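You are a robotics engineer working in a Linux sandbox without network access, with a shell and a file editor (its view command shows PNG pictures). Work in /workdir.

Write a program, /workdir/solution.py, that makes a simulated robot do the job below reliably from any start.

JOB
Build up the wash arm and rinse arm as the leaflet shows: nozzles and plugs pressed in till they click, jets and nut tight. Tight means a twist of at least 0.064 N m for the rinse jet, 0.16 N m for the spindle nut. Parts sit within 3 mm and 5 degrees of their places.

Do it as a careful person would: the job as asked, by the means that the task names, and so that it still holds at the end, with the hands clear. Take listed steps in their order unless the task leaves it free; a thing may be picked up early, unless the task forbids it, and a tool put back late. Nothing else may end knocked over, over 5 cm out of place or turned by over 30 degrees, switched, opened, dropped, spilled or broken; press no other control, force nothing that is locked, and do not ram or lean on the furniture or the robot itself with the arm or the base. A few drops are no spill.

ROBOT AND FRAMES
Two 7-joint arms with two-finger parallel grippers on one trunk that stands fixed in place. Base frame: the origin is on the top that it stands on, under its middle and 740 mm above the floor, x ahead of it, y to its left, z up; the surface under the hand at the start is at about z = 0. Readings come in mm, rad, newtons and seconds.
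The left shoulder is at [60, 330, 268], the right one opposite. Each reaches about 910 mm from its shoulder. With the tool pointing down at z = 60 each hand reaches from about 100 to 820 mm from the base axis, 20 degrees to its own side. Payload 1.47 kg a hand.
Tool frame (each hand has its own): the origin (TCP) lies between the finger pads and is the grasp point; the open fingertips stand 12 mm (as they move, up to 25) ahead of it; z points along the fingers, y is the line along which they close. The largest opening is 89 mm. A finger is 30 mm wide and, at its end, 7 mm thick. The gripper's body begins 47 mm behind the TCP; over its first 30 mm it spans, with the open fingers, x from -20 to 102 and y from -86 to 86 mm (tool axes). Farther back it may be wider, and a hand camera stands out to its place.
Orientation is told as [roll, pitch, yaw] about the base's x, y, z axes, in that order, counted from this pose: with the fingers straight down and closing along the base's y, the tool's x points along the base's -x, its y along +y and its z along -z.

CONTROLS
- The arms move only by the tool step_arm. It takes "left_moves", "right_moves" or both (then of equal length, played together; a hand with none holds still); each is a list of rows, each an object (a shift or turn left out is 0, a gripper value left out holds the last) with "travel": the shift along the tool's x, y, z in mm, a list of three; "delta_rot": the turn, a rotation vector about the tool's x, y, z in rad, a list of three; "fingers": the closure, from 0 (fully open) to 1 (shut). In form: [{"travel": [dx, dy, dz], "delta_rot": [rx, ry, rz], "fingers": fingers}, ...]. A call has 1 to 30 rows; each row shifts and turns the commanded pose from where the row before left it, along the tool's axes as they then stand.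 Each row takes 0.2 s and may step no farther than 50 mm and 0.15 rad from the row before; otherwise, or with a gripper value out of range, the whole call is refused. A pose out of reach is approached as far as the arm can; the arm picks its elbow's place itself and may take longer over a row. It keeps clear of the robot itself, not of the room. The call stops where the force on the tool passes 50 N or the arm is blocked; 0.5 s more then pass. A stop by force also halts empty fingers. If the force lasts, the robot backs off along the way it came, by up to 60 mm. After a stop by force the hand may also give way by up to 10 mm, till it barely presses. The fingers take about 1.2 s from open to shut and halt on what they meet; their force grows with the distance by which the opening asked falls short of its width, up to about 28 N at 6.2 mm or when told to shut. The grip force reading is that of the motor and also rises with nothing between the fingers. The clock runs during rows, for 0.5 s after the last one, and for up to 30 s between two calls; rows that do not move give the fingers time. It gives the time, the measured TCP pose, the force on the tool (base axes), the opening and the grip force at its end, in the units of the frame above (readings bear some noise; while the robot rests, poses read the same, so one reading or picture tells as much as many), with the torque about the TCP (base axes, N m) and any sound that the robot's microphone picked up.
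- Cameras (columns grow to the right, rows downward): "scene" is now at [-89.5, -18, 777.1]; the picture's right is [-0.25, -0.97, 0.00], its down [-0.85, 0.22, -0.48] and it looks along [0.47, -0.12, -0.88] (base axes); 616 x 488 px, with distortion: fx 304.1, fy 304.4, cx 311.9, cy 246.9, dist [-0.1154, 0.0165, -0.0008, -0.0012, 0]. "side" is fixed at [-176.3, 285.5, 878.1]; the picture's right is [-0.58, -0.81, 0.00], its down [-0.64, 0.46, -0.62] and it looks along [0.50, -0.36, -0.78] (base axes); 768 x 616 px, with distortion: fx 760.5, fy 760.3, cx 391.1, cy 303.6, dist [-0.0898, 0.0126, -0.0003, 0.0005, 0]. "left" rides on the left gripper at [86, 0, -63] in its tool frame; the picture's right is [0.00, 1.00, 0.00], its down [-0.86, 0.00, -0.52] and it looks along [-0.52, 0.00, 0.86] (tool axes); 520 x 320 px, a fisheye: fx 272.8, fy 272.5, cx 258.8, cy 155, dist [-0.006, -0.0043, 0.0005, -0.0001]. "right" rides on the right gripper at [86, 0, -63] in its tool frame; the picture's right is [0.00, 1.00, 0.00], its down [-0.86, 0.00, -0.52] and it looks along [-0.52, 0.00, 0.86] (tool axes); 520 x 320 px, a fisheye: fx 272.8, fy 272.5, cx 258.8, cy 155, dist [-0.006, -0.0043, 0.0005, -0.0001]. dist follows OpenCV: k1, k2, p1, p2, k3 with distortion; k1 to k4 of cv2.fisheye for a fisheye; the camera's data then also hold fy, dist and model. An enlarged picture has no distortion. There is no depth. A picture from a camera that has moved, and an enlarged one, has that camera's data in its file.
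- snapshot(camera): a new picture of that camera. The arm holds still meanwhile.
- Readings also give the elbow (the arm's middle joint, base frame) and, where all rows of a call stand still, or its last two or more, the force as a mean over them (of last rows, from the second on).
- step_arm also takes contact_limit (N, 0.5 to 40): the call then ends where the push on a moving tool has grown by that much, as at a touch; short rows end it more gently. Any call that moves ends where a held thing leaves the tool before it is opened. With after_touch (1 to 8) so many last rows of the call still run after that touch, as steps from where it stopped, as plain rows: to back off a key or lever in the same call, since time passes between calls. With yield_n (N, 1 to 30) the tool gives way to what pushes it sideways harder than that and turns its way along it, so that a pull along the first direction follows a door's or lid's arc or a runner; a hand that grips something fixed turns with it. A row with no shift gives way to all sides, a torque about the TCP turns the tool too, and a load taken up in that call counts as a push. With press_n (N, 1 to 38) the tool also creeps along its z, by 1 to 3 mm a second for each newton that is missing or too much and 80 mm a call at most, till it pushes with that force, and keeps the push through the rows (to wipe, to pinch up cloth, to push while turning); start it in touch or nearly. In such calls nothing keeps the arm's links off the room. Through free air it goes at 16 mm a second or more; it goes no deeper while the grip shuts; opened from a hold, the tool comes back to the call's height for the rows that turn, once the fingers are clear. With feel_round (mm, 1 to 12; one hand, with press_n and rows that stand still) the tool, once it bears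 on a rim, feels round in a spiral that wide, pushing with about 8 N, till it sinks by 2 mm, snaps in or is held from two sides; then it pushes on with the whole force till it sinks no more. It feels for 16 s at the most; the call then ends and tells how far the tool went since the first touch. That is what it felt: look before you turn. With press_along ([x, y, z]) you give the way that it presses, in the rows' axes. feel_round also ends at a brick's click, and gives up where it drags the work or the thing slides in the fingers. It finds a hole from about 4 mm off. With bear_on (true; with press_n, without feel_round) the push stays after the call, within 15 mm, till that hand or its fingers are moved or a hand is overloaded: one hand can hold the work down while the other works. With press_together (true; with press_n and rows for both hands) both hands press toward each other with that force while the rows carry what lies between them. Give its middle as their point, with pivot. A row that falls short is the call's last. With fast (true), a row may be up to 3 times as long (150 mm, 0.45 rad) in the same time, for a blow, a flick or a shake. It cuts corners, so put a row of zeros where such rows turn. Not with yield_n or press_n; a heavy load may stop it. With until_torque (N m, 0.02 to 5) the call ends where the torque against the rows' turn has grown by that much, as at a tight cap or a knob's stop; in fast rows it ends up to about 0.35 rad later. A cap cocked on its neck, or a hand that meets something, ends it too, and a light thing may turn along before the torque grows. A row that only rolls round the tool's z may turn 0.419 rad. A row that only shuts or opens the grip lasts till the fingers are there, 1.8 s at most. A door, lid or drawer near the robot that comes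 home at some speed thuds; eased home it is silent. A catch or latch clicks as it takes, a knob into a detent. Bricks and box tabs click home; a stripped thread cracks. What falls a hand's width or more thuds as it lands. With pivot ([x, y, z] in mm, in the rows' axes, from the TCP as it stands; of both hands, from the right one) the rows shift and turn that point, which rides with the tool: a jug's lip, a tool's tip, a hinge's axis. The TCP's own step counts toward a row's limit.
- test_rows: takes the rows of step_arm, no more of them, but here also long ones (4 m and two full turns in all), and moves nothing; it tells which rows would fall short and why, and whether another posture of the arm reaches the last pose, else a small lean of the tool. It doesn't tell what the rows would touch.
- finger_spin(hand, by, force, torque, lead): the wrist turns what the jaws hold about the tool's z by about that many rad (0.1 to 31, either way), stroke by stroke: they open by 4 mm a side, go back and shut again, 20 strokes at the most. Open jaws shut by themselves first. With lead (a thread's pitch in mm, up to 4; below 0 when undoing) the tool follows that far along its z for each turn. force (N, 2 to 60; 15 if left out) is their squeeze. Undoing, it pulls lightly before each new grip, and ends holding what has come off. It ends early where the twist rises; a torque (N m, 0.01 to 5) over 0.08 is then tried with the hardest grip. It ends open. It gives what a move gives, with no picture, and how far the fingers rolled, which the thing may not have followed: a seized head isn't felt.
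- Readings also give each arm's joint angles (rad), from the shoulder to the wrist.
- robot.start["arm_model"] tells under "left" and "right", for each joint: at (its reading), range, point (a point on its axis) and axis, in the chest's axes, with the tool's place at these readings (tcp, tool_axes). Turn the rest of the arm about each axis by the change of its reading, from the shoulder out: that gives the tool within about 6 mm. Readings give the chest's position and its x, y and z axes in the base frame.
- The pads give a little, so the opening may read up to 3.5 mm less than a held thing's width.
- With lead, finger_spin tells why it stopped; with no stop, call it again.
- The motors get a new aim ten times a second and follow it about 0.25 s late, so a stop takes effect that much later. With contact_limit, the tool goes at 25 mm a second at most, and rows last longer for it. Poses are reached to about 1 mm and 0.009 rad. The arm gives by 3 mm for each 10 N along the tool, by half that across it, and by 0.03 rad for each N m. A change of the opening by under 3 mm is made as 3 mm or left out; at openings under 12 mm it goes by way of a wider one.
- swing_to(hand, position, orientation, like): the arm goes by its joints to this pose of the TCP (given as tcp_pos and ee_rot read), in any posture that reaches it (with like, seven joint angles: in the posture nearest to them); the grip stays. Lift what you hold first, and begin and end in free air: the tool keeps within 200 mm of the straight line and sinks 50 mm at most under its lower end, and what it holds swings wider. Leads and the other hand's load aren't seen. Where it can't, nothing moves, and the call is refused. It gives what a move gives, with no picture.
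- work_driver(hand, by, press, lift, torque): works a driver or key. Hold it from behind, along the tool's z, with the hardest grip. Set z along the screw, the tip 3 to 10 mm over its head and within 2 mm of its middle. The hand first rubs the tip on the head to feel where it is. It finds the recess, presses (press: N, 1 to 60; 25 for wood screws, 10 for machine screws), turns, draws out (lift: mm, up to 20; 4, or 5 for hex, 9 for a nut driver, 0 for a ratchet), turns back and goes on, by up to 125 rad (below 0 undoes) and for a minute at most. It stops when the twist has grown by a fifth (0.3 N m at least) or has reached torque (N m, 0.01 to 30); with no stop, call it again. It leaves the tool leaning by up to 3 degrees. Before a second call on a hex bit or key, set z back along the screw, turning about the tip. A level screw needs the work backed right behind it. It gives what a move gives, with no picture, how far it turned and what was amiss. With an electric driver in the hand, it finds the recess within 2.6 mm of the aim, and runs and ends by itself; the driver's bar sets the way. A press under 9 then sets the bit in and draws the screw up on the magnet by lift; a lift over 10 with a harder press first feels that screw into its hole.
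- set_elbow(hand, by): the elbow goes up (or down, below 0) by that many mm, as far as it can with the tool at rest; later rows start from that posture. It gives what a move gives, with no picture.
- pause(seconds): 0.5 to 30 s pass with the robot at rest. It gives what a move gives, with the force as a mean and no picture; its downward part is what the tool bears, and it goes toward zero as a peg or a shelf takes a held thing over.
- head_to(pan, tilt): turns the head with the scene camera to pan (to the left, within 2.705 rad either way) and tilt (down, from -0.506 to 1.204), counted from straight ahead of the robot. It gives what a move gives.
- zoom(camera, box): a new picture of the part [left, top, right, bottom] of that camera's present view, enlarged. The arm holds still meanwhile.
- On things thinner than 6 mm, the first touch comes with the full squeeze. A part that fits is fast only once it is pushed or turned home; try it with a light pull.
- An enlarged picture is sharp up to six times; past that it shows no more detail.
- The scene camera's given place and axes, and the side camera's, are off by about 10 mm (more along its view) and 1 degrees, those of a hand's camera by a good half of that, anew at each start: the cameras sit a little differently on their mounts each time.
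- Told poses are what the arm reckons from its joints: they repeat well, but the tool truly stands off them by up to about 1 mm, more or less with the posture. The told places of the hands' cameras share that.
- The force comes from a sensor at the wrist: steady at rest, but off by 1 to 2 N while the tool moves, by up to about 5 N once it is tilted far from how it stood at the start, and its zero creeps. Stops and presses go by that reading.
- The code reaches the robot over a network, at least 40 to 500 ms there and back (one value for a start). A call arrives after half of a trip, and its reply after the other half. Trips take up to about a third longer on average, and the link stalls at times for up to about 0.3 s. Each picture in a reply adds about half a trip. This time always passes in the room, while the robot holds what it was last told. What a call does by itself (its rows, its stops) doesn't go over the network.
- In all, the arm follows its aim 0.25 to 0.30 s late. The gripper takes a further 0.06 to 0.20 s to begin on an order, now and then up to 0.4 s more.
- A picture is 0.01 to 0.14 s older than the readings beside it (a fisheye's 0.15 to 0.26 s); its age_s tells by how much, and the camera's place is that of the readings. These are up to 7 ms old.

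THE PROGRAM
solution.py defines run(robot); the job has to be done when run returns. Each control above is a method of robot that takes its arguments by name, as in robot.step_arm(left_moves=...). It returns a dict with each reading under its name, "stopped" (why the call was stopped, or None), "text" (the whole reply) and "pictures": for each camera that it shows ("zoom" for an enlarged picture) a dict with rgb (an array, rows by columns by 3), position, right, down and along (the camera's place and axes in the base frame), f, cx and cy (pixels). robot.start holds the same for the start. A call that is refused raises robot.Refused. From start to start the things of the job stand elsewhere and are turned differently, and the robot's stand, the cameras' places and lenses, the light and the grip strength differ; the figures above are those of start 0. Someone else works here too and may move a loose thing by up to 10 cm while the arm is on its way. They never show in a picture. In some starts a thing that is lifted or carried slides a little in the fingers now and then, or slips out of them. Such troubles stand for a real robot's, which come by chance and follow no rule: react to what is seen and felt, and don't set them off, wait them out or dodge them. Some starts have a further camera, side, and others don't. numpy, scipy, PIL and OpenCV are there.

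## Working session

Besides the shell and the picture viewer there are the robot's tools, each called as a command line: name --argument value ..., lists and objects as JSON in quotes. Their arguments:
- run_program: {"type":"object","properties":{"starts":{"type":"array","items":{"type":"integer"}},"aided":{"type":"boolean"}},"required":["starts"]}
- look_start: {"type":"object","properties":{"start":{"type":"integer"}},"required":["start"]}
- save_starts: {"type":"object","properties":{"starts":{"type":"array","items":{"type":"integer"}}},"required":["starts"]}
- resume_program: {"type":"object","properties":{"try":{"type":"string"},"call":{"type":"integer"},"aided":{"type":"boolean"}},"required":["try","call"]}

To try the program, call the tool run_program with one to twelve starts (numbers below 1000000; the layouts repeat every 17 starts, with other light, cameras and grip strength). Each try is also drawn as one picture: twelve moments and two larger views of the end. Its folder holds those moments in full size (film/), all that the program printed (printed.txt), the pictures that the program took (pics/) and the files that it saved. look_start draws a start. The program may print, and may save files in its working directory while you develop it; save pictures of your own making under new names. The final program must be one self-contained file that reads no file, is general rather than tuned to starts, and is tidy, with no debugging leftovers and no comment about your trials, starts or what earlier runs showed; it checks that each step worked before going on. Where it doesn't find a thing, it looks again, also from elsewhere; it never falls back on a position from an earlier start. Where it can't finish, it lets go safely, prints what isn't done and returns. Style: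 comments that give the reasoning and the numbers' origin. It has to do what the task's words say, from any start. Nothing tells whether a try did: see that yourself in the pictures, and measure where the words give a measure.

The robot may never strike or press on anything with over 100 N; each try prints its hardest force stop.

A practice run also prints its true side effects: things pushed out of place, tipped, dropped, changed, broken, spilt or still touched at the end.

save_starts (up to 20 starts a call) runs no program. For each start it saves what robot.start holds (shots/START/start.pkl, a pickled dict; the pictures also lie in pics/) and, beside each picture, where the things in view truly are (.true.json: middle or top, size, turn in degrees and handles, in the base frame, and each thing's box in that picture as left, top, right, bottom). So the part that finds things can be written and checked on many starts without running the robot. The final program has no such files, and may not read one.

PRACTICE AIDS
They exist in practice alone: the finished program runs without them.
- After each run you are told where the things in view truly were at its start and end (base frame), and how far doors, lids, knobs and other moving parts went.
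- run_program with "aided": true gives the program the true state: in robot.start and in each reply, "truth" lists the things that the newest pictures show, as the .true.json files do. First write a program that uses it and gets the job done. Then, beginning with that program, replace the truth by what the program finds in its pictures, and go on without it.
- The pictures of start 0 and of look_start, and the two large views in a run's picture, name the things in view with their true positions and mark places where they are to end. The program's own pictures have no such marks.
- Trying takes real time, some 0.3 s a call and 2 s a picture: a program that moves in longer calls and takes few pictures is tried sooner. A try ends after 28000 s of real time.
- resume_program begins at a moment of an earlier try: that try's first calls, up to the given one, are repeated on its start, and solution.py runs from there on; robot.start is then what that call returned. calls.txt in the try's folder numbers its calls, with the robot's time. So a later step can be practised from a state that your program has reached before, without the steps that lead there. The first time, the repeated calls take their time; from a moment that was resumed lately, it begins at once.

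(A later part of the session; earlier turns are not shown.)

```bash
cd /workdir && cat src/50_vision.py
```

```text
# ---------------------------------------------------------------- pictures

class Camera:
    """A camera's lens, and what calibration adds: its true seat on the mount and the colour of its white."""

    def __init__(self, name, data):
        self.name, self.size = name, data["rgb"].shape[1::-1]
        self.matrix = np.array([[data["f"], 0, data["cx"]], [0, data["fy"], data["cy"]], [0, 0, 1]])
        self.distortion, self.fisheye = np.array(data["dist"], float), data["model"] == "fisheye"
        self.mount, self.white = Pose([0, 0, 0]), np.ones(3)

    def pixels(self, points):
        """Where points, given in the camera's frame, fall in its plain (distorted) view."""
        project = cv2.fisheye.projectPoints if self.fisheye else cv2.projectPoints
        return project(points.reshape(-1, 1, 3), np.zeros(3), np.zeros(3), self.matrix, self.distortion)[0].reshape(-1, 2)


def told_pose(data):
    u, _, vt = np.linalg.svd(np.stack([data["right"], data["down"], data["along"]], 1))
    return Pose(data["position"], u @ vt)


class Picture:
    """A picture without distortion. `hidden` marks the pixels that the robot itself covers."""

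    def __init__(self, rgb, pose, f, centre):
        self.rgb, self.pose, self.f, self.centre = rgb, pose, f, np.array(centre, float)
        self.hidden = np.zeros(rgb.shape[:2], np.uint8)

    def project(self, points):
        c = self.pose.local(points)
        return self.f * c[..., :2] / np.maximum(c[..., 2:], 1.0) + self.centre

    def rays(self, uv):
        return np.concatenate([(uv - self.centre) / self.f, np.ones(np.shape(uv)[:-1] + (1,))], -1) @ self.pose.R.T

    def hit(self, uv, z):
        """Where the lines of sight meet the level z."""
        rays = self.rays(np.asarray(uv, float))
        return self.pose.p + rays * (z - self.pose.p[2]) / rays[..., 2:]

    def scale(self, point):
        """Pixels per mm at a point."""
        return self.f / max(self.pose.local(point)[2], 1.0)

    @staticmethod
    def sample(image, uv, outside=0):
        uv = uv.astype(np.float32)
        return cv2.remap(image, uv[..., 0], uv[..., 1], cv2.INTER_LINEAR, borderValue=outside)

    def cover(self, bodies, margin):
        """`hidden`, and with it the pixels of convex bodies (each a set of points), widened by so many pixels."""
        mask = self.hidden.copy()
        for points in bodies:
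            points = points[self.pose.local(points)[:, 2] > 8]
            if len(points) > 2:
                hull = cv2.convexHull(self.project(points).clip(-8000, 8000).astype(np.int32))
                cv2.fillConvexPoly(mask, hull, 255)
                cv2.polylines(mask, [hull], True, 255, 1 + 2 * int(margin))
        return mask

    def shows(self, uv, mask):
        return self.sample(mask, uv[None], 255)[0] == 0 if len(uv) else np.zeros(0, bool)


def overhead(pictures, low, high, scale):
    """Joins pictures taken from one place into one that looks straight down from there, so that things on the
    table have the same size all over it: `scale` pixels per mm, between the corners low and high."""
    eye = pictures[0].pose.p
    whole = Picture(np.zeros((int((high[0] - low[0]) * scale), int((high[1] - low[1]) * scale), 3), np.float32),
                    Pose(eye, [[0, -1, 0], [-1, 0, 0], [0, 0, -1]]), eye[2] * scale,
                    [(high[1] - eye[1]) * scale, (high[0] - eye[0]) * scale])
    table = whole.hit(np.moveaxis(np.indices(whole.hidden.shape)[::-1], 0, -1), 0.0)
    best = np.zeros(whole.hidden.shape)
    for picture in pictures:
        uv = picture.project(table)
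        depth = np.minimum(uv, np.array(picture.hidden.shape[::-1]) - 1 - uv).min(-1)
        chosen = (depth > best) & (picture.sample(picture.hidden, uv) == 0)
        whole.rgb[chosen], best[chosen] = picture.sample(picture.rgb, uv)[chosen], depth[chosen]
    whole.hidden[best == 0] = 255
    return whole


def find_rectangle(picture, signal, size, z, middle, span, yaws):
    """The pose of the level rectangle, within `span` of a place, that holds most of a signal and has least of it round."""
    step, best = 2.0, (-np.inf, None)
    along = np.arange(-span - max(size) / 2 - 20, span + max(size) / 2 + 20, step)
    grid = np.stack(np.meshgrid(along, along, [0], indexing="ij"), -1)[:, :, 0]
    inner, outer = [tuple(2 * int((s + extra) / step / 2) + 1 for s in size[::-1]) for extra in (0, 30)]
    for yaw in yaws:
        frame = Pose([middle[0], middle[1], z], about_z(yaw))
        uv = picture.project(frame(grid))
        value = (signal(picture.sample(picture.rgb, uv)) - 0.5) * (picture.sample(picture.hidden, uv, 255) == 0)
        score = 2 * cv2.boxFilter(value, -1, inner, normalize=False) - cv2.boxFilter(value, -1, outer, normalize=False)
        score[np.abs(grid).max(-1) > span] = -np.inf
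        if score.max() > best[0]:
            best = score.max(), Pose(frame(grid.reshape(-1, 3)[score.argmax()]), frame.R)
    return best[1]


# ---------------------------------------------------------------- fitting outlines

def outline(picture, feature, pose, spacing):
    """Points on a feature's outline, `spacing` pixels apart, and their outward normals in the picture."""
    hulls = []
    for body in feature.bodies + feature.front:
        points = pose(body)
        uv = picture.project(points)
        order = cv2.convexHull(uv.astype(np.float32), returnPoints=False).ravel()
        sides = uv[np.r_[order[1:], order[0]]] - uv[order]
        hulls.append((points[order], uv[order], unit(sides[:, ::-1] * [1, -1]), norm(sides)))
    found, normals = [], []
    for i, (corners, _, outward, lengths) in enumerate(hulls[:len(feature.bodies)]):
        ends = np.cumsum(lengths)
        along = np.arange(spacing / 2, min(ends[-1], 8000), spacing)
        k = np.searchsorted(ends, along)
        points = corners[k] + (1 - (ends[k] - along) / lengths[k])[:, None] * (corners[(k + 1) % len(corners)] - corners[k])
        uv, free = picture.project(points), np.ones(len(k), bool)
        for _, other, other_outward, _ in hulls[:i] + hulls[i + 1:]:
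            free &= (uv @ other_outward.T - (other * other_outward).sum(1)).max(1) > 1.5
        found.append(points[free])
        normals.append(outward[k][free])
    return np.concatenate(found), np.concatenate(normals)


def both_sides(profiles):
    """The means over the three pixels before and the three after each place along profiles."""
    sums = np.cumsum(profiles, 1) / 3
    return sums[:, 4:-6] - sums[:, 1:-9], sums[:, 8:-2] - sums[:, 5:-5]


def find_edges(picture, signal, uv, normals, reach):
    """Looks along each normal, `reach` pixels either way, for the sharpest step: shadows and mirror images on the
    table are blurred. A step that leaves the signal's colour is preferred, but glare can wash any colour out.
    The edge is put at the middle of the change, as blur doesn't shift that. Gives the places and the steps."""
    along = np.arange(-reach - 5, reach + 6)
    colours = picture.sample(picture.rgb, uv[:, None] + along[:, None] * normals[:, None])
    inner, outer = both_sides(np.sqrt(colours))
    drop = np.sqrt(norm(inner - outer) / 5)
    if signal:
        inner, outer = both_sides(signal(colours))
        drop = drop * (0.8 + 0.6 * (inner - outer))
    best = (drop * (1 - 0.3 * (along[5:-5] / reach) ** 2)).argmax(1)
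    rows, near = np.arange(len(uv))[:, None], best[:, None] + np.arange(2, 9)
    change = ((colours[rows, near + 1] - colours[rows, near - 1]) ** 2).sum(-1) ** 1.5 + 1e-6
    return uv + ((change * along[near]).sum(1) / change.sum(1))[:, None] * normals, drop[rows[:, 0], best]


class Edges:
    """Edges found in a picture for points of a model. Each edge and the camera span a plane that its point has to lie in."""

    def __init__(self, picture, mask, pose, features, reach, floor):
        self.eye, scale = picture.pose.p, picture.scale(pose.p)
        points, planes, drops = [np.zeros((0, 3))], [np.zeros((0, 3))], [np.zeros(0)]
        end_on = unit(self.eye - pose.p) @ pose.z
        for feature in features:
            if feature.facing and feature.facing * end_on < 0.2:
                continue
            found, normals = outline(picture, feature, pose, max(feature.spacing * scale, 2.5))
            uv = picture.project(found)
            shown = picture.shows(uv + 4 * normals, mask) & picture.shows(uv - 4 * normals, mask) & (found[:, 2] > floor)
            if shown.any():
                uv, drop = find_edges(picture, feature.signal, uv[shown], normals[shown], max(2, int(reach * scale)))
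                points.append(pose.local(found[shown]))
                planes.append(unit(np.cross(picture.rays(uv), picture.rays(uv + normals[shown, ::-1] * [-1, 1]))))
                drops.append(drop)
        self.points, self.planes = np.concatenate(points), np.concatenate(planes)
        self.weights = ramp(np.concatenate(drops), 0.25, 0.5)

    def misses(self, pose):
        return ((pose(self.points) - self.eye) * self.planes).sum(1)


def stiffness(shift, twist, axes=np.eye(3)):
    """How firmly a pose is known, from its likely errors along (mm) and about (rad) three axes."""
    spread = np.r_[np.broadcast_to(shift, 3), np.broadcast_to(twist, 3)]
    both = np.kron(np.eye(2), axes)
    return both @ np.diag(spread ** -2.0) @ both.T


def fit(views, features, start, firmness, reaches=(5, 2.5, 1.2, 0.8), floor=-np.inf):
    """Moves a model from `start` till its outlines lie on the edges in the views (pairs of picture and mask).
    What lies under the level `floor` is hidden. Gives the pose, the share of the outline that has an edge on it, and the edges."""
    pose = start
    for reach in reaches:
        edges = [Edges(picture, mask, pose, features, reach, floor) for picture, mask in views]
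        planes, weights = np.concatenate([e.planes for e in edges]), np.concatenate([e.weights for e in edges])
        if len(weights) < 8:
            return start, 0.0, edges
        noise = max(0.15, reach / 4)
        for _ in range(4):
            misses = np.concatenate([e.misses(pose) for e in edges])
            slopes = np.c_[planes, np.cross(np.concatenate([e.points for e in edges]) @ pose.R.T, planes)]
            # Neighbouring edges err together, so that about six of them tell as much as a single one would.
            weighted = slopes.T * weights / (noise ** 2 + misses ** 2) / 6
            off = np.r_[pose.p - start.p, turn_of(pose.R @ start.R.T)]
            step = -np.linalg.solve(weighted @ slopes + firmness, weighted @ misses + firmness @ off)
            pose = Pose(pose.p + step[:3], turn(step[3:]) @ pose.R)
    misses = np.concatenate([e.misses(pose) for e in edges])
    return pose, float(np.mean(weights / (1 + (misses / (0.3 + 0.3 * reaches[-1])) ** 4))), edges


# ---------------------------------------------------------------- recognising parts

def peaks(score, least, apart):
    """The pixels where a score is highest within a distance, the highest first."""
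    rows, columns = np.nonzero((score > least) & (score == ndimage.maximum_filter(score, 1 + 2 * int(apart * 0.7))))
    kept = []
    for k in np.argsort(-score[rows, columns]):
        uv = np.array([columns[k], rows[k]], float)
        if all(norm(uv - other) > apart for other in kept):
            kept.append(uv)
    return kept


def blobs(flat, kind):
    """Lines of sight to the patches of a kind's colour and size in an overhead picture."""
    radius = min(kind.width / 2, 25) * flat.f / (flat.pose.p[2] - 20)
    reach = int(radius * 1.5) + 1
    distance = np.hypot(*np.mgrid[-reach:reach + 1, -reach:reach + 1]) / radius
    inside = ramp(distance, 1.05, 0.8) * (distance > 0.9 * kind.bore / kind.width)
    around = (distance > 1.15) & (distance < 1.5)
    template = (inside / inside.sum() - 0.6 * around / around.sum()).astype(np.float32)
    rgb = flat.rgb
    if kind.colour is black:        # against its own background, as the table is dark in places and glares in others
        background = cv2.medianBlur(rgb.max(-1).clip(0, 255).astype(np.uint8), 4 * int(radius) + 1)
        rgb = rgb * (105 / np.clip(background, 60, 150).astype(np.float32))[..., None]
    score = cv2.filter2D(kind.colour(rgb) * (flat.hidden == 0), -1, template, borderType=cv2.BORDER_CONSTANT)
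    return peaks(score, 0.36, 1.3 * radius)


def search_outline(flat, kind, z, yaws):
    """The likeliest level poses of a steel part, whose origin lies at about the height z, by matching the
    directions of its edges all over an overhead picture. Directions are doubled, so that the sign doesn't count."""
    shade = np.sqrt(flat.rgb)
    field = ((cv2.Sobel(shade, -1, 1, 0) + 1j * cv2.Sobel(shade, -1, 0, 1)) ** 2).sum(-1)
    field *= ramp(np.sqrt(np.abs(field)), 1, 5) / (np.abs(field) + 1e-6) * (cv2.dilate(flat.hidden, np.ones((5, 5))) == 0)
    size = [fft.next_fast_len(n + 120) for n in field.shape]
    spectrum = fft.fft2(ndimage.gaussian_filter(field, 1.0).astype(np.complex64), size)
    face, found = kind.bodies[0][:, 2].max(), []
    for yaw in yaws:
        template, pose = np.zeros(size, np.complex64), Pose(flat.hit([0, 0], z + face), about_z(yaw))
        for feature in kind.features[:2]:
            points, normals = outline(flat, Feature(body * [1, 1, 0] for body in feature.bodies), pose, 1.0)
            u, v = flat.project(points).round().astype(int).T
            template[v, u] = (normals @ [1, 1j]) ** 2
        score = fft.ifft2(spectrum * fft.fft2(template).conj()).real[:field.shape[0], :field.shape[1]]
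        v, u = np.unravel_index(score.argmax(), score.shape)
        found.append((score[v, u] / np.abs(template).sum(), Pose(flat.hit([u, v], z + face) - face * UP, pose.R)))
    return [pose for _, pose in sorted(found, key=lambda entry: -entry[0])[:5]]


def rest_on(kind, axes, place, floor):
    """The pose in which a part with these axes touches the level `floor`."""
    return Pose([place[0], place[1], floor - (kind.points @ axes[2]).min()], axes)


def lying_tilt(kind):
    """A part lies on the side of its head; only the bush tips on to its stem, by atan(9 / 22)."""
    return np.radians(68 if kind is BUSH else 90)


def attitudes(kind):
    """The ways in which a part may lie."""
    upright = [about_z(k * np.pi / 9) for k in range(3 if kind is NUT else 1)]
    if len(kind.bodies) == 1:
        return upright + [about_z(k * np.pi / 4) @ about_y(np.pi / 2) for k in range(4 if kind is SPACER else 0)]
    return (upright + [about_y(np.pi) @ axes for axes in upright]
            + [about_z(k * np.pi / 6) @ about_y(lying_tilt(kind)) for k in range(12)])


def recognise(views, kind, sight, floors):
    """The best fit of a kind of part on a line of sight (a picture and a pixel). It is first tried in each way that it
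    can rest on one of the levels `floors`. It is then let free, as it may lean on something."""
    def refit(part, height, tilt, reaches):
        spin = 0.25 if kind is NUT or abs(part.pose.z[2]) < 0.9 else tilt
        in_socket = SOCKET_FLOOR in floors and part.pose.z[2] > 0.99 and abs(part.pose.p[2] - kind.middle - SOCKET_FLOOR) < 1.5
        return Part(kind, *fit(views, kind.features, part.pose, stiffness([4, 4, height], [tilt, tilt, spin]), reaches,
                               RACK_TOP if in_socket else -np.inf)[:2], close)

    def best(parts, count=1):
        return sorted(parts, key=lambda part: -part.share)[:count]

    close, resting = len(views) > 1, []
    for axes in attitudes(kind):
        for floor in floors:
            if floor != SOCKET_FLOOR or (axes[2, 2] > 0.99 and kind in (NOZZLE, PLUG, JET)):
                height = rest_on(kind, axes, np.zeros(2), floor).p[2]
                bulk = height - axes[2, 2] * (5 if kind is BUSH else 0)
                resting.append(refit(Part(kind, Pose([*sight[0].hit(sight[1], bulk)[:2], height], axes)), 0.05, 0.002,
                                     (0.25 * kind.width, 0.13 * kind.width, 1.5)))
    # The arm's own reckoning is off by up to 1 mm, so the height is not held quite fast.
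    fine = (1.5, 1, 0.8, 0.8) if close else (2, 1.5, 1.5)
    part = best(refit(part, 0.12, 0.002, fine) for part in best(resting, 3))[0]
    if part.share > (0.9 if close else 0.7):
        return part
    leaning = best(refit(part, 3 if close else 1, 0.2, (5, 4, 3) + fine) for part in best(resting, 4))[0]
    return leaning if leaning.share > part.share + 0.25 * (1.05 - part.share) else part
```

```bash
cd /workdir && cat src/60_looking.py src/65_scene.py
```

```text
# ---------------------------------------------------------------- looking

def corners(solid):
    return solid.pose(np.array(list(np.ndindex(2, 2, 2))) * 2 * solid.half - solid.half)


def view_pose(target, axes, distance, aside=24.0):
    """The tool pose from which the hand's camera has a target at some distance, `aside` degrees off the fingers' direction."""
    sight = axes @ [-np.sin(np.radians(aside)), 0, np.cos(np.radians(aside))]
    return Pose(target - distance * sight - axes @ CAMERA_AT, axes)


class Eyes:
    """Takes pictures, and calibrates the cameras on the bench."""

    def __init__(self, rig):
        self.rig, self.bench = rig, None
        self.cameras = {name: Camera(name, rig.robot.start["pictures"][name]) for name in ("scene",) + HANDS}
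        self.seat = {hand: rig.pose(hand).inverse() * told_pose(rig.robot.start["pictures"][hand]) for hand in HANDS}
        self.head = None

    def told(self, name):
        return self.head if name == "scene" else self.rig.pose(name) * self.seat[name]

    def zoom(self, name, box):
        camera = self.cameras[name]
        data = self.rig.call("zoom", camera=name, box=[int(v) for v in box])["pictures"]["zoom"]
        rgb = cv2.GaussianBlur(data["rgb"].astype(np.float32), (0, 0), 0.9) / camera.white.astype(np.float32)
        picture = Picture(rgb, told_pose(data) * camera.mount, data["f"], [data["cx"], data["cy"]])
        picture.hidden = picture.cover(self.robot_bodies(name), 4)
        return picture

    def robot_bodies(self, name):
        """The robot's own parts that may come into a camera's view, each as a set of points."""
        bodies = [corners(MAST[0].grown(3))] if name == "scene" else []
        for hand in HANDS:
            solids = finger_solids(self.rig.opening(hand)) + ([] if hand == name else BODY_SOLIDS)
            bodies += [self.rig.pose(hand)(corners(solid)) for solid in solids]
            if hand != name:
                bodies += [centre + radius * BALL for centre, radius in zip(*arm_balls(hand, self.rig.joints(hand), NO_BALLS))]
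        return bodies

    def shoot(self, name, target, radius):
        """An enlarged picture of what lies within `radius` of a point."""
        camera = self.cameras[name]
        seen = (self.told(name) * camera.mount).local(target)
        middle, half = camera.pixels(seen)[0], camera.matrix[0, 0] * np.arctan(radius / norm(seen))
        half = min(half, min(camera.size) / 2 - 1)
        middle = np.clip(middle, half, np.array(camera.size) - half)
        if name in HANDS:
            self.rig.rest(name, 1)      # a hand's picture is up to 0.26 s old
        return self.zoom(name, np.r_[middle - half, middle + half])

    def view(self, hand, target, radius, distance, slant, solids, unlike=None):
        """A hand's picture of a place, from the nearest pose whose line of sight is free of the solids, slants from
        the vertical by so many degrees (from, to), and differs by 30 degrees from that of the picture `unlike`."""
        now = self.rig.pose(hand)
        poses = [view_pose(target, aim(yaw, pitch), distance, aside) for yaw in range(0, 360, 30)
                 for pitch in (0, -20, -40, -60, 15) for aside in (14, 28, 42) if slant[0] <= abs(pitch + aside) <= slant[1]]
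        for pose in sorted(poses, key=lambda p: norm(p.p - now.p) + 120 * norm(turn_of(now.R.T @ p.R)) + 250 * (1 + p.z[2])):
            sight = unit(pose(CAMERA_AT) - target)
            if unlike and angle_between(sight, unlike.pose.p - target) < np.radians(30):
                continue
            if not apart(target + np.arange(25, distance, 6)[:, None] * sight, solids, 12):
                continue
            try:
                self.rig.go(hand, pose)
            except NoWay:
                continue
            return self.shoot(hand, target, radius)
        raise NoWay(f"the {hand} camera has no view of this place")

    def panorama(self):
        """The whole work place from the head, out of six enlarged pictures."""
        camera, pictures = self.cameras["scene"], []
        for x in (-135, 110):
            for y in (-410, 0, 410):
                patch = self.bench(corners(Solid([x - 135, y - 215, 0], [x + 135, y + 215, 30])))
                uv = camera.pixels((self.head * camera.mount).local(patch))
                pictures.append(self.zoom("scene", np.r_[np.maximum(uv.min(0), 0), np.minimum(uv.max(0), camera.size)]))
        return overhead(pictures, *self.bounds(), 1.4)

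    def bounds(self):
        return self.bench.p + [-280, -630, 0], self.bench.p + [260, 620, 0]

    def find_bench(self):
        """Finds the blue mat; the head camera's told place is good for about 25 mm on the table."""
        self.rig.call("head_to", pan=0.0, tilt=1.1)
        self.rig.call("pause", seconds=0.5)
        self.head = told_pose(self.rig.call("snapshot", camera="scene")["pictures"]["scene"])
        picture = self.zoom("scene", [0, 0, *self.cameras["scene"].size])
        picture.hidden[:] = 0
        mat = find_rectangle(picture, bluish, 2 * MAT.half[:2], MAT_TOP, [380, 0], 260, np.radians(np.arange(-30, 31)))
        self.set_bench(Pose(level(mat.p), mat.R), margin=25)

    def set_bench(self, bench, margin=0.0):
        self.bench = bench
        self.rig.room = MAST + [solid.moved(bench).grown(margin) for solid in SURROUNDINGS]

    def rack_edges(self, picture, side):
        rack = RACKS[side].moved(self.bench)
        found = find_rectangle(picture, not_bluish, 2 * rack.half[:2], RACK_TOP, rack.pose.p, 45, [heading(rack.pose.x)])
        start = Pose(level(found.p - self.bench.R @ RACKS[side].pose.p), self.bench.R)
        middle = Pose(RACKS[side].pose.p)
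        return fit([(picture, picture.hidden)], [Feature([middle.local(corners(RACKS[side]))], not_bluish, 3)], start * middle,
                   stiffness(10, 0.03), (8, 4, 2, 1.2, 0.8))

    def calibrate_hand(self, hand):
        """The rack on the hand's side is seen with the wrist turned several ways and from two heights. Only the
        camera's true seat and the rack's true place make all these views agree."""
        camera, rack = self.cameras[hand], RACKS[hand].moved(self.bench)
        size, views = rack.half[0], []
        for yaw, pitch, distance in ((0, 0, 290), (-70, 0, 200), (-130, -10, 260), (-20, -22, 220), (60, 0, 260), (120, 0, 200)):
            try:
                self.rig.go(hand, view_pose(rack.pose.p, aim(yaw * MIRROR[hand], pitch), distance + size - 60, 28))
            except NoWay:
                continue
            picture = self.shoot(hand, rack.pose.p, size * 1.45 + (15 if views else 35))
            seen, share, (edges,) = self.rack_edges(picture, hand)
            if share > 0.5:
                views.append((picture, edges))
                rack = Solid(-rack.half, rack.half, Pose([*seen.p[:2], rack.pose.p[2]], rack.pose.R))
        if len(views) < 3:
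            raise Trouble(f"the {hand} camera doesn't find its rack")

        def placed(x):
            return Pose(rack.pose.p + [x[6], x[7], 0], about_z(x[8] / 100) @ rack.pose.R)

        def misses(x):
            change = Pose(x[:3], turn(x[3:6] / 100))
            return np.concatenate([e.weights * e.misses(p.pose * change.inverse() * p.pose.inverse() * placed(x))
                                   for p, e in views] + [0.03 * x[:6]])

        x = least_squares(misses, np.zeros(9), loss="soft_l1", f_scale=0.3).x
        x = least_squares(misses, x, loss="cauchy", f_scale=0.2).x
        camera.mount = camera.mount * Pose(x[:3], turn(x[3:6] / 100))
        camera.white = camera.white * np.median([self.white_of(p, placed(x), rack.half) for p, _ in views], 0)
        print(hand, x, np.median(np.abs(misses(x))), len(views), camera.white)  #DEV
        return placed(x).p

    @staticmethod
    def white_of(picture, pose, half):
        """The colour of a rack's top, scaled so that it comes out as 200 in each channel."""
        points = pose(np.random.default_rng(0).uniform(-0.8, 0.8, (1, 200, 3)) * [half[0], half[1], 0] + [0, 0, half[2]])
        return np.median(picture.sample(picture.rgb, picture.project(points))[0], 0) / 200

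    def calibrate(self):
        places = {hand: self.calibrate_hand(hand) for hand in HANDS}
        for hand in HANDS:
            self.rig.park(hand)
        plan = {hand: RACKS[hand].pose.p for hand in HANDS}
        axes = about_z(heading(places["left"] - places["right"]) - heading(plan["left"] - plan["right"]))
        self.set_bench(Pose(level(np.mean([places[hand] - axes @ plan[hand] for hand in HANDS], 0)), axes))
        print('bench', self.bench.p, heading(self.bench.x), norm(places["left"] - places["right"]) - norm(plan["left"] - plan["right"]))  #DEV

        camera, picture = self.cameras["scene"], self.panorama()
        mat = find_rectangle(picture, bluish, 2 * MAT.half[:2], MAT_TOP, self.bench.p, 50, np.radians(np.arange(-4, 4.1, 0.5)) + heading(axes[:, 0]))
        features = [Feature([corners(MAT)], bluish, 8)] + [Feature([corners(rack)], not_bluish, 3) for rack in RACKS.values()]
        seen, share, _ = fit([(picture, picture.hidden)], features, Pose(level(mat.p), mat.R), stiffness(15, 0.03), (12, 8, 4, 2, 1.5, 1.5))
        camera.mount = self.head.inverse() * self.bench * seen.inverse() * self.head
        camera.white = self.white_of(picture, seen * RACKS["left"].pose, RACKS["left"].half)
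        print('head', camera.mount.p, turn_of(camera.mount.R) * 100, share, camera.white)  #DEV


# ---------------------------------------------------------------- what is where

class Scene:
    """Keeps track of the manifold, of what is built on it and of the loose parts."""

    def __init__(self, rig, eyes):
        self.rig, self.eyes = rig, eyes
        self.fixtures, self.manifold, self.built, self.loose = [], None, [], []

    def floor(self, points):
        """The height of what a part at these places would rest on."""
        return np.max([(np.abs(solid.pose.local(points)) < solid.half)[..., :2].all(-1) * (solid.pose.p[2] + solid.half[2])
                       for solid in self.fixtures], 0)

    def floors(self, point):
        """The levels that a part seen about here may rest on."""
        levels = {float(self.floor(point + 7 * toward(a))) for a in np.arange(4) * np.pi / 2}
        return sorted(levels | ({SOCKET_FLOOR} if RACK_TOP in levels else set()))

    def standing(self):
        return ([self.manifold] if self.manifold else []) + self.built

    def bars(self):
        return [part for part in self.built if part.kind in ARMS]

    def obstacles(self, *without):
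        return (self.fixtures + [solid.grown(5) for solid in self.rig.room]
                + [solid for part in self.loose + self.standing() if part not in without for solid in part.bounds()])

    def tall(self, *without):
        """The solids that may hang over a loose part or hide it."""
        return [solid for part in self.standing() + [p for p in self.loose if p.kind in ARMS] if part not in without
                for solid in part.solids()]

    def hands_for(self, place):
        """Both hands, the nearer first."""
        return HANDS if place[1] > 0 else HANDS[::-1]

    def home(self, kind, manifold=None):
        """The axes of a fitted part. Seen from above, the leaflet has the arms crossed and midway between the
        manifold's four bolts; the wash arm is put across the bench, where each hand reaches one end."""
        yaw = heading(self.eyes.bench.x)
        return about_z(yaw + wrap(heading((manifold or self.manifold.pose).x) - yaw, np.pi / 2) + np.pi / 2 * (kind is WASH_ARM))

    def missing(self, kind):
        return kind.count - sum(part.kind is kind for part in self.loose + self.built)

    def off_limits(self, picture):
        """Hides the leaflet, whose drawings show the same parts, and the next work place."""
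        picture.hidden = picture.cover([corners(solid.moved(self.eyes.bench)) for solid in SURROUNDINGS[2:]], 0)

    def find_steel(self, picture, flat, kind):
        z, yaws = (0.0, np.arange(0, 90, 10)) if kind is MANIFOLD else (kind.middle + 12, np.arange(0, 180, 2))
        firmness = stiffness([8, 8, 0.01], [0.001, 0.001, 0.3]) if kind is MANIFOLD else stiffness([8, 8, 6], [0.04, 0.04, 0.1])
        fits = [fit([(picture, picture.hidden)], kind.features, start, firmness, (6, 4, 2.5, 1.5))[:2]
                for start in search_outline(flat, kind, z, np.radians(yaws))]
        return Part(kind, *max(fits, key=lambda entry: entry[1]))

    def find_small(self, views, flat, expected=()):
        """The small parts that the views show. They are sought at the patches of colour in an overhead picture, and where expected."""
        sights = [(kind, uv) for kind in SMALL_KINDS for uv in blobs(flat, kind)]
        for part in expected:
            uv = flat.project(part.pose.p)
            if not any(kind is part.kind and norm(uv - other) < 4 * flat.scale(part.pose.p) for kind, other in sights):
                sights.append((part.kind, uv))
        found = [recognise(views, kind, (flat, uv), self.floors(flat.hit(uv, 22))) for kind, uv in sights]
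        kept = []
        for part in sorted(found, key=lambda p: -p.share):
            if part.share > 0.5 and all(norm(level(part.pose.p - p.pose.p)) > 0.3 * (part.kind.width + p.kind.width) for p in kept):
                kept.append(part)
        return kept

    def unhidden(self, picture, parts):
        """Marks what some parts cover in a picture from the head, and gives a coarser copy of it."""
        picture.hidden = picture.cover([body for part in parts for body in part.bodies()], 1)
        return overhead([picture], *self.eyes.bounds(), 0.55)

    def follow_built(self, picture):
        """Sees whether the manifold has been moved, and whether the arms on it have swung round."""
        if not self.manifold or self.refit([picture], self.manifold, stiffness([2, 2, 0.01], 0.005), (4, 2.5, 1.5))[1] < 0.4:
            found = self.find_steel(picture, self.unhidden(picture, []), MANIFOLD)
            self.manifold = self.manifold or found
            if found.share > 0.35:
                self.manifold.move(Pose(found.pose.p, self.home(MANIFOLD, found.pose)))
                self.manifold.close = False
        for bar in self.bars()[::-1]:
            views = self.masks([picture], [other for other in self.bars() if other.pose.p[2] > bar.pose.p[2]])
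            pose, share, _ = max((fit(views, bar.kind.features[:1], bar.pose.turned(about_z(a), bar.pose.p), stiffness(2, 0.04), (5, 3, 1.5))
                                  for a in np.radians(range(-90, 90, 3))), key=lambda entry: entry[1])
            swing = heading(pose.x) - heading(bar.pose.x)
            print('  swing', bar, np.degrees(wrap(swing)), share)  #DEV
            if share > 0.5 and abs(wrap(swing)) > 0.01:
                bar.move(bar.pose.turned(about_z(swing), bar.pose.p))

    def read(self, picture):
        """The loose parts in the head's picture."""
        steel = []
        for kind in ARMS:
            if not any(bar.kind is kind for bar in self.bars()):
                steel.append(self.find_steel(picture, self.unhidden(picture, self.standing() + steel), kind))
        self.unhidden(picture, self.standing() + steel)
        return steel + self.find_small([(picture, picture.hidden)], overhead([picture], *self.eyes.bounds(), 0.7))

    def survey(self):
        """Looks the whole bench over with the head."""
        for hand in HANDS:
            self.rig.park(hand)
        picture = self.eyes.panorama()
        self.off_limits(picture)
        self.follow_built(picture)
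        known, self.loose = self.loose, []
        for part in self.read(picture):
            same = [old for old in known if old.kind is part.kind and norm(old.pose.p - part.pose.p) < 7]
            self.loose.append(same[0] if same and same[0].close else part)
            known = [old for old in known if old not in same]
        for old in known:       # it may only be hidden from the head, so a hand will look there
            if self.missing(old.kind) > 0:
                self.loose.append(Part(old.kind, old.pose, 0.0))
        self.update_work()
        print('survey', self.manifold, self.loose)  #DEV
        if not self.manifold.close:
            self.measure(self.manifold)

    def search(self, kind):
        """Looks for parts with the head, and then place by place with the hands' cameras, which see behind the
        built arms and the mast. It pauses after the head's look, and whenever it has found one more of a kind."""
        self.survey()
        yield True
        places = self.eyes.bench([[x, y, 15] for y in (100, -100, 300, -300, 500, -500) for x in (100, -70, -240)])
        for place in places if kind in SMALL_KINDS else []:
            try:
                picture, = self.views(place, 140, 270, count=1)
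            except NoWay:
                continue
            found = [part for part in self.read_close([picture], place, 120)
                     if all(norm(level(part.pose.p - other.pose.p)) > 14 for other in self.loose)]
            print('sweep', place, found)  #DEV
            self.loose += found
            if any(part.kind is kind for part in found):
                yield True

    def update_work(self):
        self.rig.work = [solid for part in self.standing() for solid in part.solids()]

    def masks(self, pictures, parts):
        return [(picture, picture.cover([body for part in parts for body in part.bodies()], 3)) for picture in pictures]

    def views(self, target, radius, distance, subject=None, count=2):
        """A steep and a slanting picture of a place, by the nearer hand that has a view of it."""
        for hand in self.hands_for(target):
            self.rig.park(OTHER[hand])
            self.rig.fingers(hand, max(self.rig.opening(hand), 40))
            try:
                pictures = []
                for slant in ((0, 28), (36, 48))[:count]:
                    pictures.append(self.eyes.view(hand, target, radius, distance, slant, self.tall(subject) if count > 1 else [], *pictures))
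                return pictures
            except NoWay:
                continue
        raise NoWay("neither hand has a view of this place")

    def read_close(self, pictures, place, radius):
        """The small parts round a place in a hand's pictures."""
        large = self.standing() + [part for part in self.loose if part.kind in ARMS]
        for picture in pictures:
            self.off_limits(picture)
        views = self.masks(pictures, large)
        flat = overhead(pictures[:1], place - radius - 25, place + radius + 25, 1.0)
        flat.hidden = flat.cover([body for part in large for body in part.bodies()], 0)
        expected = [part for part in self.loose if part.kind in SMALL_KINDS and norm(level(part.pose.p - place)) < radius - 5]
        found = [part for part in self.find_small(views, flat, expected) if norm(level(part.pose.p - place)) < radius]
        for i, part in enumerate(found):
            others = [other for other in found if other is not part]
            if any(norm(other.pose.p - part.pose.p) < other.kind.radius + part.kind.radius + 12 for other in others):
                sight = flat, flat.project(part.pose.p)
                found[i] = recognise(self.masks(pictures, large + others), part.kind, sight, self.floors(part.pose.p))
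        return found

    def inspect(self, place):
        """Measures the small parts round a place with a hand's camera, and forgets those that aren't there."""
        found = self.read_close(self.views(place, 55, 185), place, 45)
        self.loose = found + [part for part in self.loose if part.kind in ARMS or (
            norm(level(part.pose.p - place)) > 20 and all(norm(level(part.pose.p - new.pose.p)) > 14 for new in found))]
        print('inspect', place, found)  #DEV

    def in_front(self, part):
        """The parts that may hide some of this one."""
        return [other for other in self.loose + self.standing() if other is not part and other.heights()[1] > part.pose.p[2] + 1
                and not (other is self.manifold and part in self.built)]

    def refit(self, pictures, part, firmness, reaches=(3, 2, 1.2, 0.8), held=()):
        """The pose of a known part in new pictures, and the share of its outline that they show there."""
        in_socket = part in self.loose and part.heights()[0] < self.floor(part.pose.p) - 5
        pose, share, _ = fit(self.masks(pictures, self.in_front(part) + list(held)), part.kind.features, part.pose, firmness, reaches,
                             RACK_TOP if in_socket else -np.inf)
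        print('  refit', part, 'by', pose.p - part.pose.p, np.degrees(turn_of(pose.R @ part.pose.R.T)), round(share, 2), 'pic', pictures[0].index)  #DEV
        return pose, share

    def measure(self, part):
        """Measures a part with a hand's camera. A small one is then replaced by what is found there."""
        if part.kind in SMALL_KINDS:
            return self.inspect(part.pose.p)
        is_bar = part.kind in ARMS
        pictures = self.views(part.pose.p + UP * (0 if is_bar else 25), 115, 260, part)
        firmness = stiffness(5, 0.1) if is_bar else stiffness([5, 5, 0.01], [0.001, 0.001, 0.1])
        pose, part.share = self.refit(pictures, part, firmness, (6, 4, 2.5, 1.5, 1, 0.8))
        if part.share < 0.4:
            raise Trouble(f"the {part.kind.name} isn't where it was seen")
        part.move(pose)
        part.close = True
        self.update_work()
```

```bash
cd /workdir && cat src/70_grasps.py
```

```text
# ---------------------------------------------------------------- planning grasps

# The tool's pitches at which a part is put down. Below -60 and above 34 degrees the hand's body meets the table.
PITCHES = (0, -15, 15, -30, 30, 34, -40, -48, -56, -60)
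PAD_SPOTS = np.stack(np.meshgrid(np.arange(-14, 14.1, 0.5), [0], np.arange(-20, 4, 0.5)), -1).reshape(-1, 3)
PAD_GAP = 0.6       # between the pads' corners and the table
WASH_ZONE, RINSE_ZONE = np.array([72, 245]), np.array([200, 80])        # where the fitted arms bar the way to the table


class Way:
    """How a part is to be gripped and put down. The fingers take it by a `band`, or by its two ends where that is
    None. It is put down with the tool at `pitch` and its axis at `tilt` from upright. On its seat the pads end
    `pad_gap` above the band's lower edge; else the table is the limit."""

    def __init__(self, kind, band, pitch, tilt=0, pad_gap=None):
        self.pitch, self.tilt, self.by_ends = pitch, tilt, band is None
        ends = kind.points[:, 2]
        middle, half, self.width = band or ((ends.min() + ends.max()) / 2, 4.0, float(np.ptp(ends)))
        self.middle = middle * UP
        self.line = half * (UP if self.by_ends else self.axes(0)[2])        # of contact, in the tool frame
        self.room = half - pad_gap if pad_gap else rest_on(kind, about_y(np.radians(tilt)), [0, 0], 0)(self.middle)[2] - PAD_GAP
        self.cost = 0.01 * abs(pitch) + 0.5 * (band != kind.bands[0])

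    def axes(self, spin):
        """The tool's axes in the part's frame."""
        return aim(spin, 0, self.tilt) if self.by_ends else aim(spin, self.pitch + self.tilt)

    def grasp(self, part, spin, opening, *limits):
        """The grasp that has the line of contact well inside the pads, or None where too little of it is on them.
        Each of the limits is a direction in the tool frame, and how far the pads may stand out that way from the line's middle."""
        tip = tip_depth(self.width)
        spots = PAD_SPOTS + [0, 0, tip]
        for way, room in limits + ((-aim(0, self.pitch)[2], self.room),):
            reach = max(np.abs(way[:2]) @ [FINGER_HALF, gape / 2 + 7] + way[2] * tip_depth(gape) for gape in (self.width, opening))
            spots = spots[spots @ way >= reach - room]
        points = spots[:, None] + np.linspace(-1, 1, 9)[:, None] * self.line
        inside = np.minimum(FINGER_HALF - np.abs(points[..., 0]), tip - points[..., 2])
        covered = ramp(inside, 0, 3).mean(1)
        worth = covered + 0.02 * np.minimum(inside[:, 4], 9) - 0.002 * np.abs(spots[:, 0])
        if not len(spots) or covered[worth.argmax()] < 0.38:
            return None
        axes = self.axes(spin)
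        return Grasp(part, Pose(self.middle - axes @ spots[worth.argmax()], axes), self, opening, self.cost + 2 * (1.2 - worth.max()))


class Grasp:
    """`hold` is the tool's pose in the part's frame. The fingers come to it with an `opening`."""

    def __init__(self, part, hold, way, opening, cost):
        self.part, self.hold, self.way, self.opening, self.cost = part, hold, way, opening, cost
        self.width, self.axes, self.hand = way.width, hold.R, None      # the axes stay as planned if the part slides

    def tool(self):
        return self.part.pose * self.hold

    def approach(self):
        """The pose from which the pads go down along the part's sides."""
        tool = self.tool()
        return tool + 22 * unit(UP - (UP @ tool.y) * tool.y)

    def load(self):
        balls = self.part.kind.balls
        return np.c_[self.hold.local(balls[:, :3]), balls[:, 3]]

    def has_room(self, tool, solids, tall):
        """Whether the hand, open or shut, clears the solids at a pose, and the tall ones on its way up from there."""
        skin = tool(hand_skin(self.opening))
        return (apart(skin, solids, 0.3) and apart(tool(hand_skin(self.width)), solids, 0.3)
                and apart(skin + np.arange(12, 110, 12)[:, None, None] * UP, tall, 0.5))


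class Planner:
    """Finds how a part can be taken and where it can be put down. Nothing moves."""

    def __init__(self, rig, scene):
        self.rig, self.scene = rig, scene
        self.comfort = np.inf       # the most that a posture may cost
        self.whim = 0.0             # chance is added to the costs when a step is tried again, so that it goes another way

    def posture_cost(self, space, poses):
        cost = space.entry(poses, self.rig.joints(space.hand))[1]
        return cost + self.whim * self.rig.rng.random() if cost < self.comfort else np.inf

    def pinned(self, part, without):
        """Whether an arm lies on the part or hangs over it."""
        bars = [solid for bar in self.scene.loose + self.scene.built if bar.kind in ARMS and bar is not part and bar not in without
                for solid in bar.solids()]
        skin = np.concatenate([solid.skin(4) for solid in part.solids()])
        return not apart(skin + np.arange(6, 130, 8)[:, None, None] * UP, bars, -2.5)

    def grasps(self, part, ways, without=()):
        """The grasps that the things round a part leave room for, the most upright first."""
        if self.pinned(part, without):
            return
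        solids, tall = self.scene.obstacles(part, *without), self.scene.tall(part, *without)
        level_spin = np.degrees(heading(part.pose.R.T @ np.cross(UP, part.pose.z))) + 90
        options = []
        for way in ways:
            for k, spin in enumerate((0, 180) if part.kind in ARMS else level_spin + np.arange(0, 360, 15)):
                tool = part.pose.R @ way.axes(spin)
                lean, roll = np.degrees([np.arccos(np.clip(-tool[2, 2], -1, 1)), np.arcsin(min(abs(tool[2, 1]), 1))])
                if lean < 67 and roll < 32:
                    options.append((0.01 * lean + 0.025 * roll + 0.05 * (k % 2), way, spin))
        for cost, way, spin in sorted(options, key=lambda option: option[0] + option[1].cost):
            if grasp := self.fitting(part, way, spin, solids, tall):
                grasp.cost += cost
                yield grasp

    def fitting(self, part, way, spin, solids, tall):
        """The deepest grasp that there is room for; the last one tried leaves a finger on the mat's edge."""
        down = -(part.pose.R @ way.axes(spin))[2]
        height = part.pose(way.middle)[2] - max(part.heights()[0], self.scene.floor(part.pose.p)) - PAD_GAP
        for lift in (0, 2, 4, 6, MAT_TOP):
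            for spare in (12, 6):
                grasp = way.grasp(part, spin, way.width + spare, (down, height - lift))
                if (grasp and grasp.has_room(grasp.tool(), solids, tall) and apart(grasp.approach()(hand_skin(grasp.opening)), solids, 1)
                        and all(apart(grasp.hold(hand_skin(gape)), part.kind.solids, 0.2) for gape in (way.width + 1, grasp.opening))):
                    grasp.cost += 0.06 * (12 - spare)
                    return grasp
        return None

    def reachable(self, hand, grasps):
        """Those of the grasps that the arm can make, with a view of the part from above; the best of each dozen first."""
        while batch := list(islice(grasps, 12)):
            for grasp in batch:
                space = self.rig.space(hand, hand_balls(grasp.opening), alone=True)
                hover, target = space.above(grasp.approach()), grasp.tool()([0, 0, 20])
                grasp.hand = hand
                grasp.cost += 0.5 * self.posture_cost(space, [hover, grasp.approach(), grasp.tool()])
                grasp.cost += 2 * (not apart(np.linspace(target, hover(CAMERA_AT), 30), self.scene.tall(grasp.part), 8))
            yield from sorted((grasp for grasp in batch if grasp.cost < np.inf), key=lambda grasp: grasp.cost)

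    def placings(self, grasp, goals, alone=True):
        """Those of a part's goal poses that the hand can put it in, the best first."""
        space = self.rig.space(grasp.hand, np.r_[hand_balls(grasp.width), grasp.load()], alone)
        solids, tall = self.scene.obstacles(grasp.part), self.scene.tall(grasp.part)
        if not alone:
            other = OTHER[grasp.hand]
            solids += [s.moved(self.rig.pose(other)).grown(8) for s in finger_solids(self.rig.opening(other)) + BODY_SOLIDS]
        costs = [self.posture_cost(space, [space.above(goal * grasp.hold), goal * grasp.hold])
                 if grasp.has_room(goal * grasp.hold, solids, tall) else np.inf for goal in goals]
        return [goals[i] for i in np.argsort(costs) if costs[i] < np.inf]

    def ways_to(self, seat):
        """The ways of putting a part on its seat that the spindle and the other parts leave room for."""
        kind, ways = seat.kind, []
        solids = self.scene.obstacles(*self.scene.loose)
        for pitch in (0,) if seat.base.kind in ARMS or kind is NUT else PITCHES:
            way = Way(kind, kind.bands[0], pitch, pad_gap=seat.pad_gap)
            grasp = way.grasp(None, 0, kind.width + 12)
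            if grasp and any(grasp.has_room(goal * grasp.hold, solids, self.rig.work) for goal in seat.goals()):
                ways.append(way)
        return ways

    @staticmethod
    def ways_aside(part, upright):
        """A part that stands on its head is let go 20 degrees short of lying, and tips the rest of the way itself;
        that leaves room for a better grip."""
        kind = part.kind
        if upright:
            return [Way(kind, band, pitch) for band in kind.bands for pitch in PITCHES]
        if len(kind.bands) == 1:
            return []
        lying = 110 if part.tilt() > 135 else 90
        return ([Way(kind, band, pitch, tilt) for band in kind.bands for pitch in PITCHES for tilt in (lying, -lying)]
                + [Way(kind, None, 0, tilt) for tilt in (90, -90)])

    def to_seat(self, part, seat, without=()):
        """A grasp with which the part can be put on its seat as it lies, or None."""
        ways = self.ways_to(seat)
        for hand in seat.hands(self.scene.hands_for(part.pose.p)):
            failed = []
            for grasp in self.reachable(hand, (g for g in self.grasps(part, ways, without) if g.way not in failed)):
                if grasp.way not in failed:
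                    if self.placings(grasp, seat.goals()):
                        return grasp
                    failed.append(grasp.way)
        return None

    def spots(self, part, wish):
        """Free, level places for a part, near `wish` and outside the arms' zones, the best first, each with a heading."""
        scene, kind = self.scene, part.kind
        grid = np.stack(np.meshgrid(np.arange(-230, 161, 15), np.arange(-450, 451, 15), [0]), -1).reshape(-1, 3)
        places = scene.eyes.bench(grid)
        solids = [solid for solid in scene.obstacles(part) if solid not in scene.fixtures[-2:]]
        found = []
        for yaw in np.arange(6) * np.pi / 6 if kind in ARMS else [0]:
            balls = places[:, None] + kind.balls[:, :3] @ about_z(yaw).T
            floors = scene.floor(balls[:, :, None] + (kind.balls[0, 3] + 6) * np.array([toward(k * np.pi / 3) for k in range(6)]))
            balls[..., 2] = floors.max((1, 2))[:, None] + 6
            room = np.min([solid.distance(balls) for solid in solids], 0).min(1) - kind.balls[0, 3]
            offset = np.abs(scene.manifold.pose.local(balls)[..., :2])
            barred = (offset < WASH_ZONE).all(-1) | (offset < RINSE_ZONE).all(-1) & (kind in (JET, TOP_WASHER, NUT))
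            cost = norm(level(places - wish)) / 350 - np.minimum(room, 45) / 25 + 0.5 * (floors[:, 0, 0] != MAT_TOP)
            usable = (np.ptp(floors, axis=(1, 2)) == 0) & (floors[:, 0, 0] <= MAT_TOP) & (room > 10) & ~barred.any(1)
            found += [(cost[i], places[i] + floors[i, 0, 0] * UP, yaw) for i in np.flatnonzero(usable & (norm(level(places - part.pose.p)) > 40))]
        kept = []
        for _, place, yaw in sorted(found, key=lambda entry: entry[0]):
            if all(norm(place - other) > 45 for other, _ in kept):
                kept.append((place, yaw))
                yield kept[-1]

    def put_aside(self, grasp, wish, useful):
        """A pose at a free spot that the hand can put the part in and that is `useful`, or None."""
        kind, way = grasp.part.kind, grasp.way
        for place, along in islice(self.spots(grasp.part, wish), 10):
            yaws = np.degrees(along) + np.array([0, 180]) if kind in ARMS else range(0, 360, 30)
            goals = [rest_on(kind, aim(yaw, way.pitch) @ grasp.axes.T, place, place[2]) for yaw in yaws]
            for goal in self.placings(grasp, goals)[:4 if way.tilt else 1]:
                if useful(Part(kind, goal, close=True)):
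                    return goal
        return None

    def to_spot(self, part, upright, wish, useful, without=()):
        """A grasp and a goal pose that bring the part to a free spot, upright or on its side; or None."""
        for hand in self.scene.hands_for(part.pose.p):
            failed = []
            for grasp in self.reachable(hand, (g for g in self.grasps(part, self.ways_aside(part, upright), without) if g.way not in failed)):
                if grasp.way not in failed:
                    if goal := self.put_aside(grasp, wish, useful):
                        return grasp, goal
                    failed.append(grasp.way)
                if len(failed) == 3:
                    break
        return None

    def can_take(self, part, ways, hands, *without):
        return any(next(self.reachable(hand, islice(self.grasps(part, ways, without), 12)), None) for hand in hands)

    def better_place(self, part, wish, useful, without=()):
        """The next move toward having the part upright at a `useful` spot. Where it can't be stood up from where
        it lies, or only with the arm twisted up, it is first laid down where it can."""
        def can_stand(laid):
            axes = shortest_turn(laid.pose.z, level(laid.pose.z)) @ laid.pose.R
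            laid.pose = rest_on(laid.kind, axes, laid.pose.p, laid.heights()[0])
            return self.can_take(laid, self.ways_aside(laid, True), self.scene.hands_for(laid.pose.p), part)

        for self.comfort in (4.0, np.inf):
            if plan := self.to_spot(part, True, wish, useful, without) or self.to_spot(part, False, part.pose.p, can_stand, without):
                break
        self.comfort = np.inf
        return plan

    def on_bar(self, hand, bar, reach):
        """Grasps on a fitted arm, `reach` along it from the spindle, with the pads 14 mm down its sides."""
        kind = bar.kind
        band = kind.face - 7, 7, round(2 * float(np.interp(abs(reach), *kind.half_widths.T)), 1)
        solids, tall = self.scene.obstacles(bar), self.scene.tall(bar, *bar.carried)
        grasps = []
        for spin in (0, 180):
            for pitch in (0, -20, 20):
                grasp = Way(kind, band, pitch, pad_gap=0.1).grasp(bar, spin, band[2] + 20)
                grasp.hold += [reach, 0, 0]
                # Its camera, which stands far out, is best turned away from the other hand.
                grasp.cost += 0.8 * (grasp.hold.x[0] * reach < 0)
                if grasp.has_room(grasp.tool(), solids, tall):
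                    grasps.append(grasp)
        return self.reachable(hand, iter(grasps))
```

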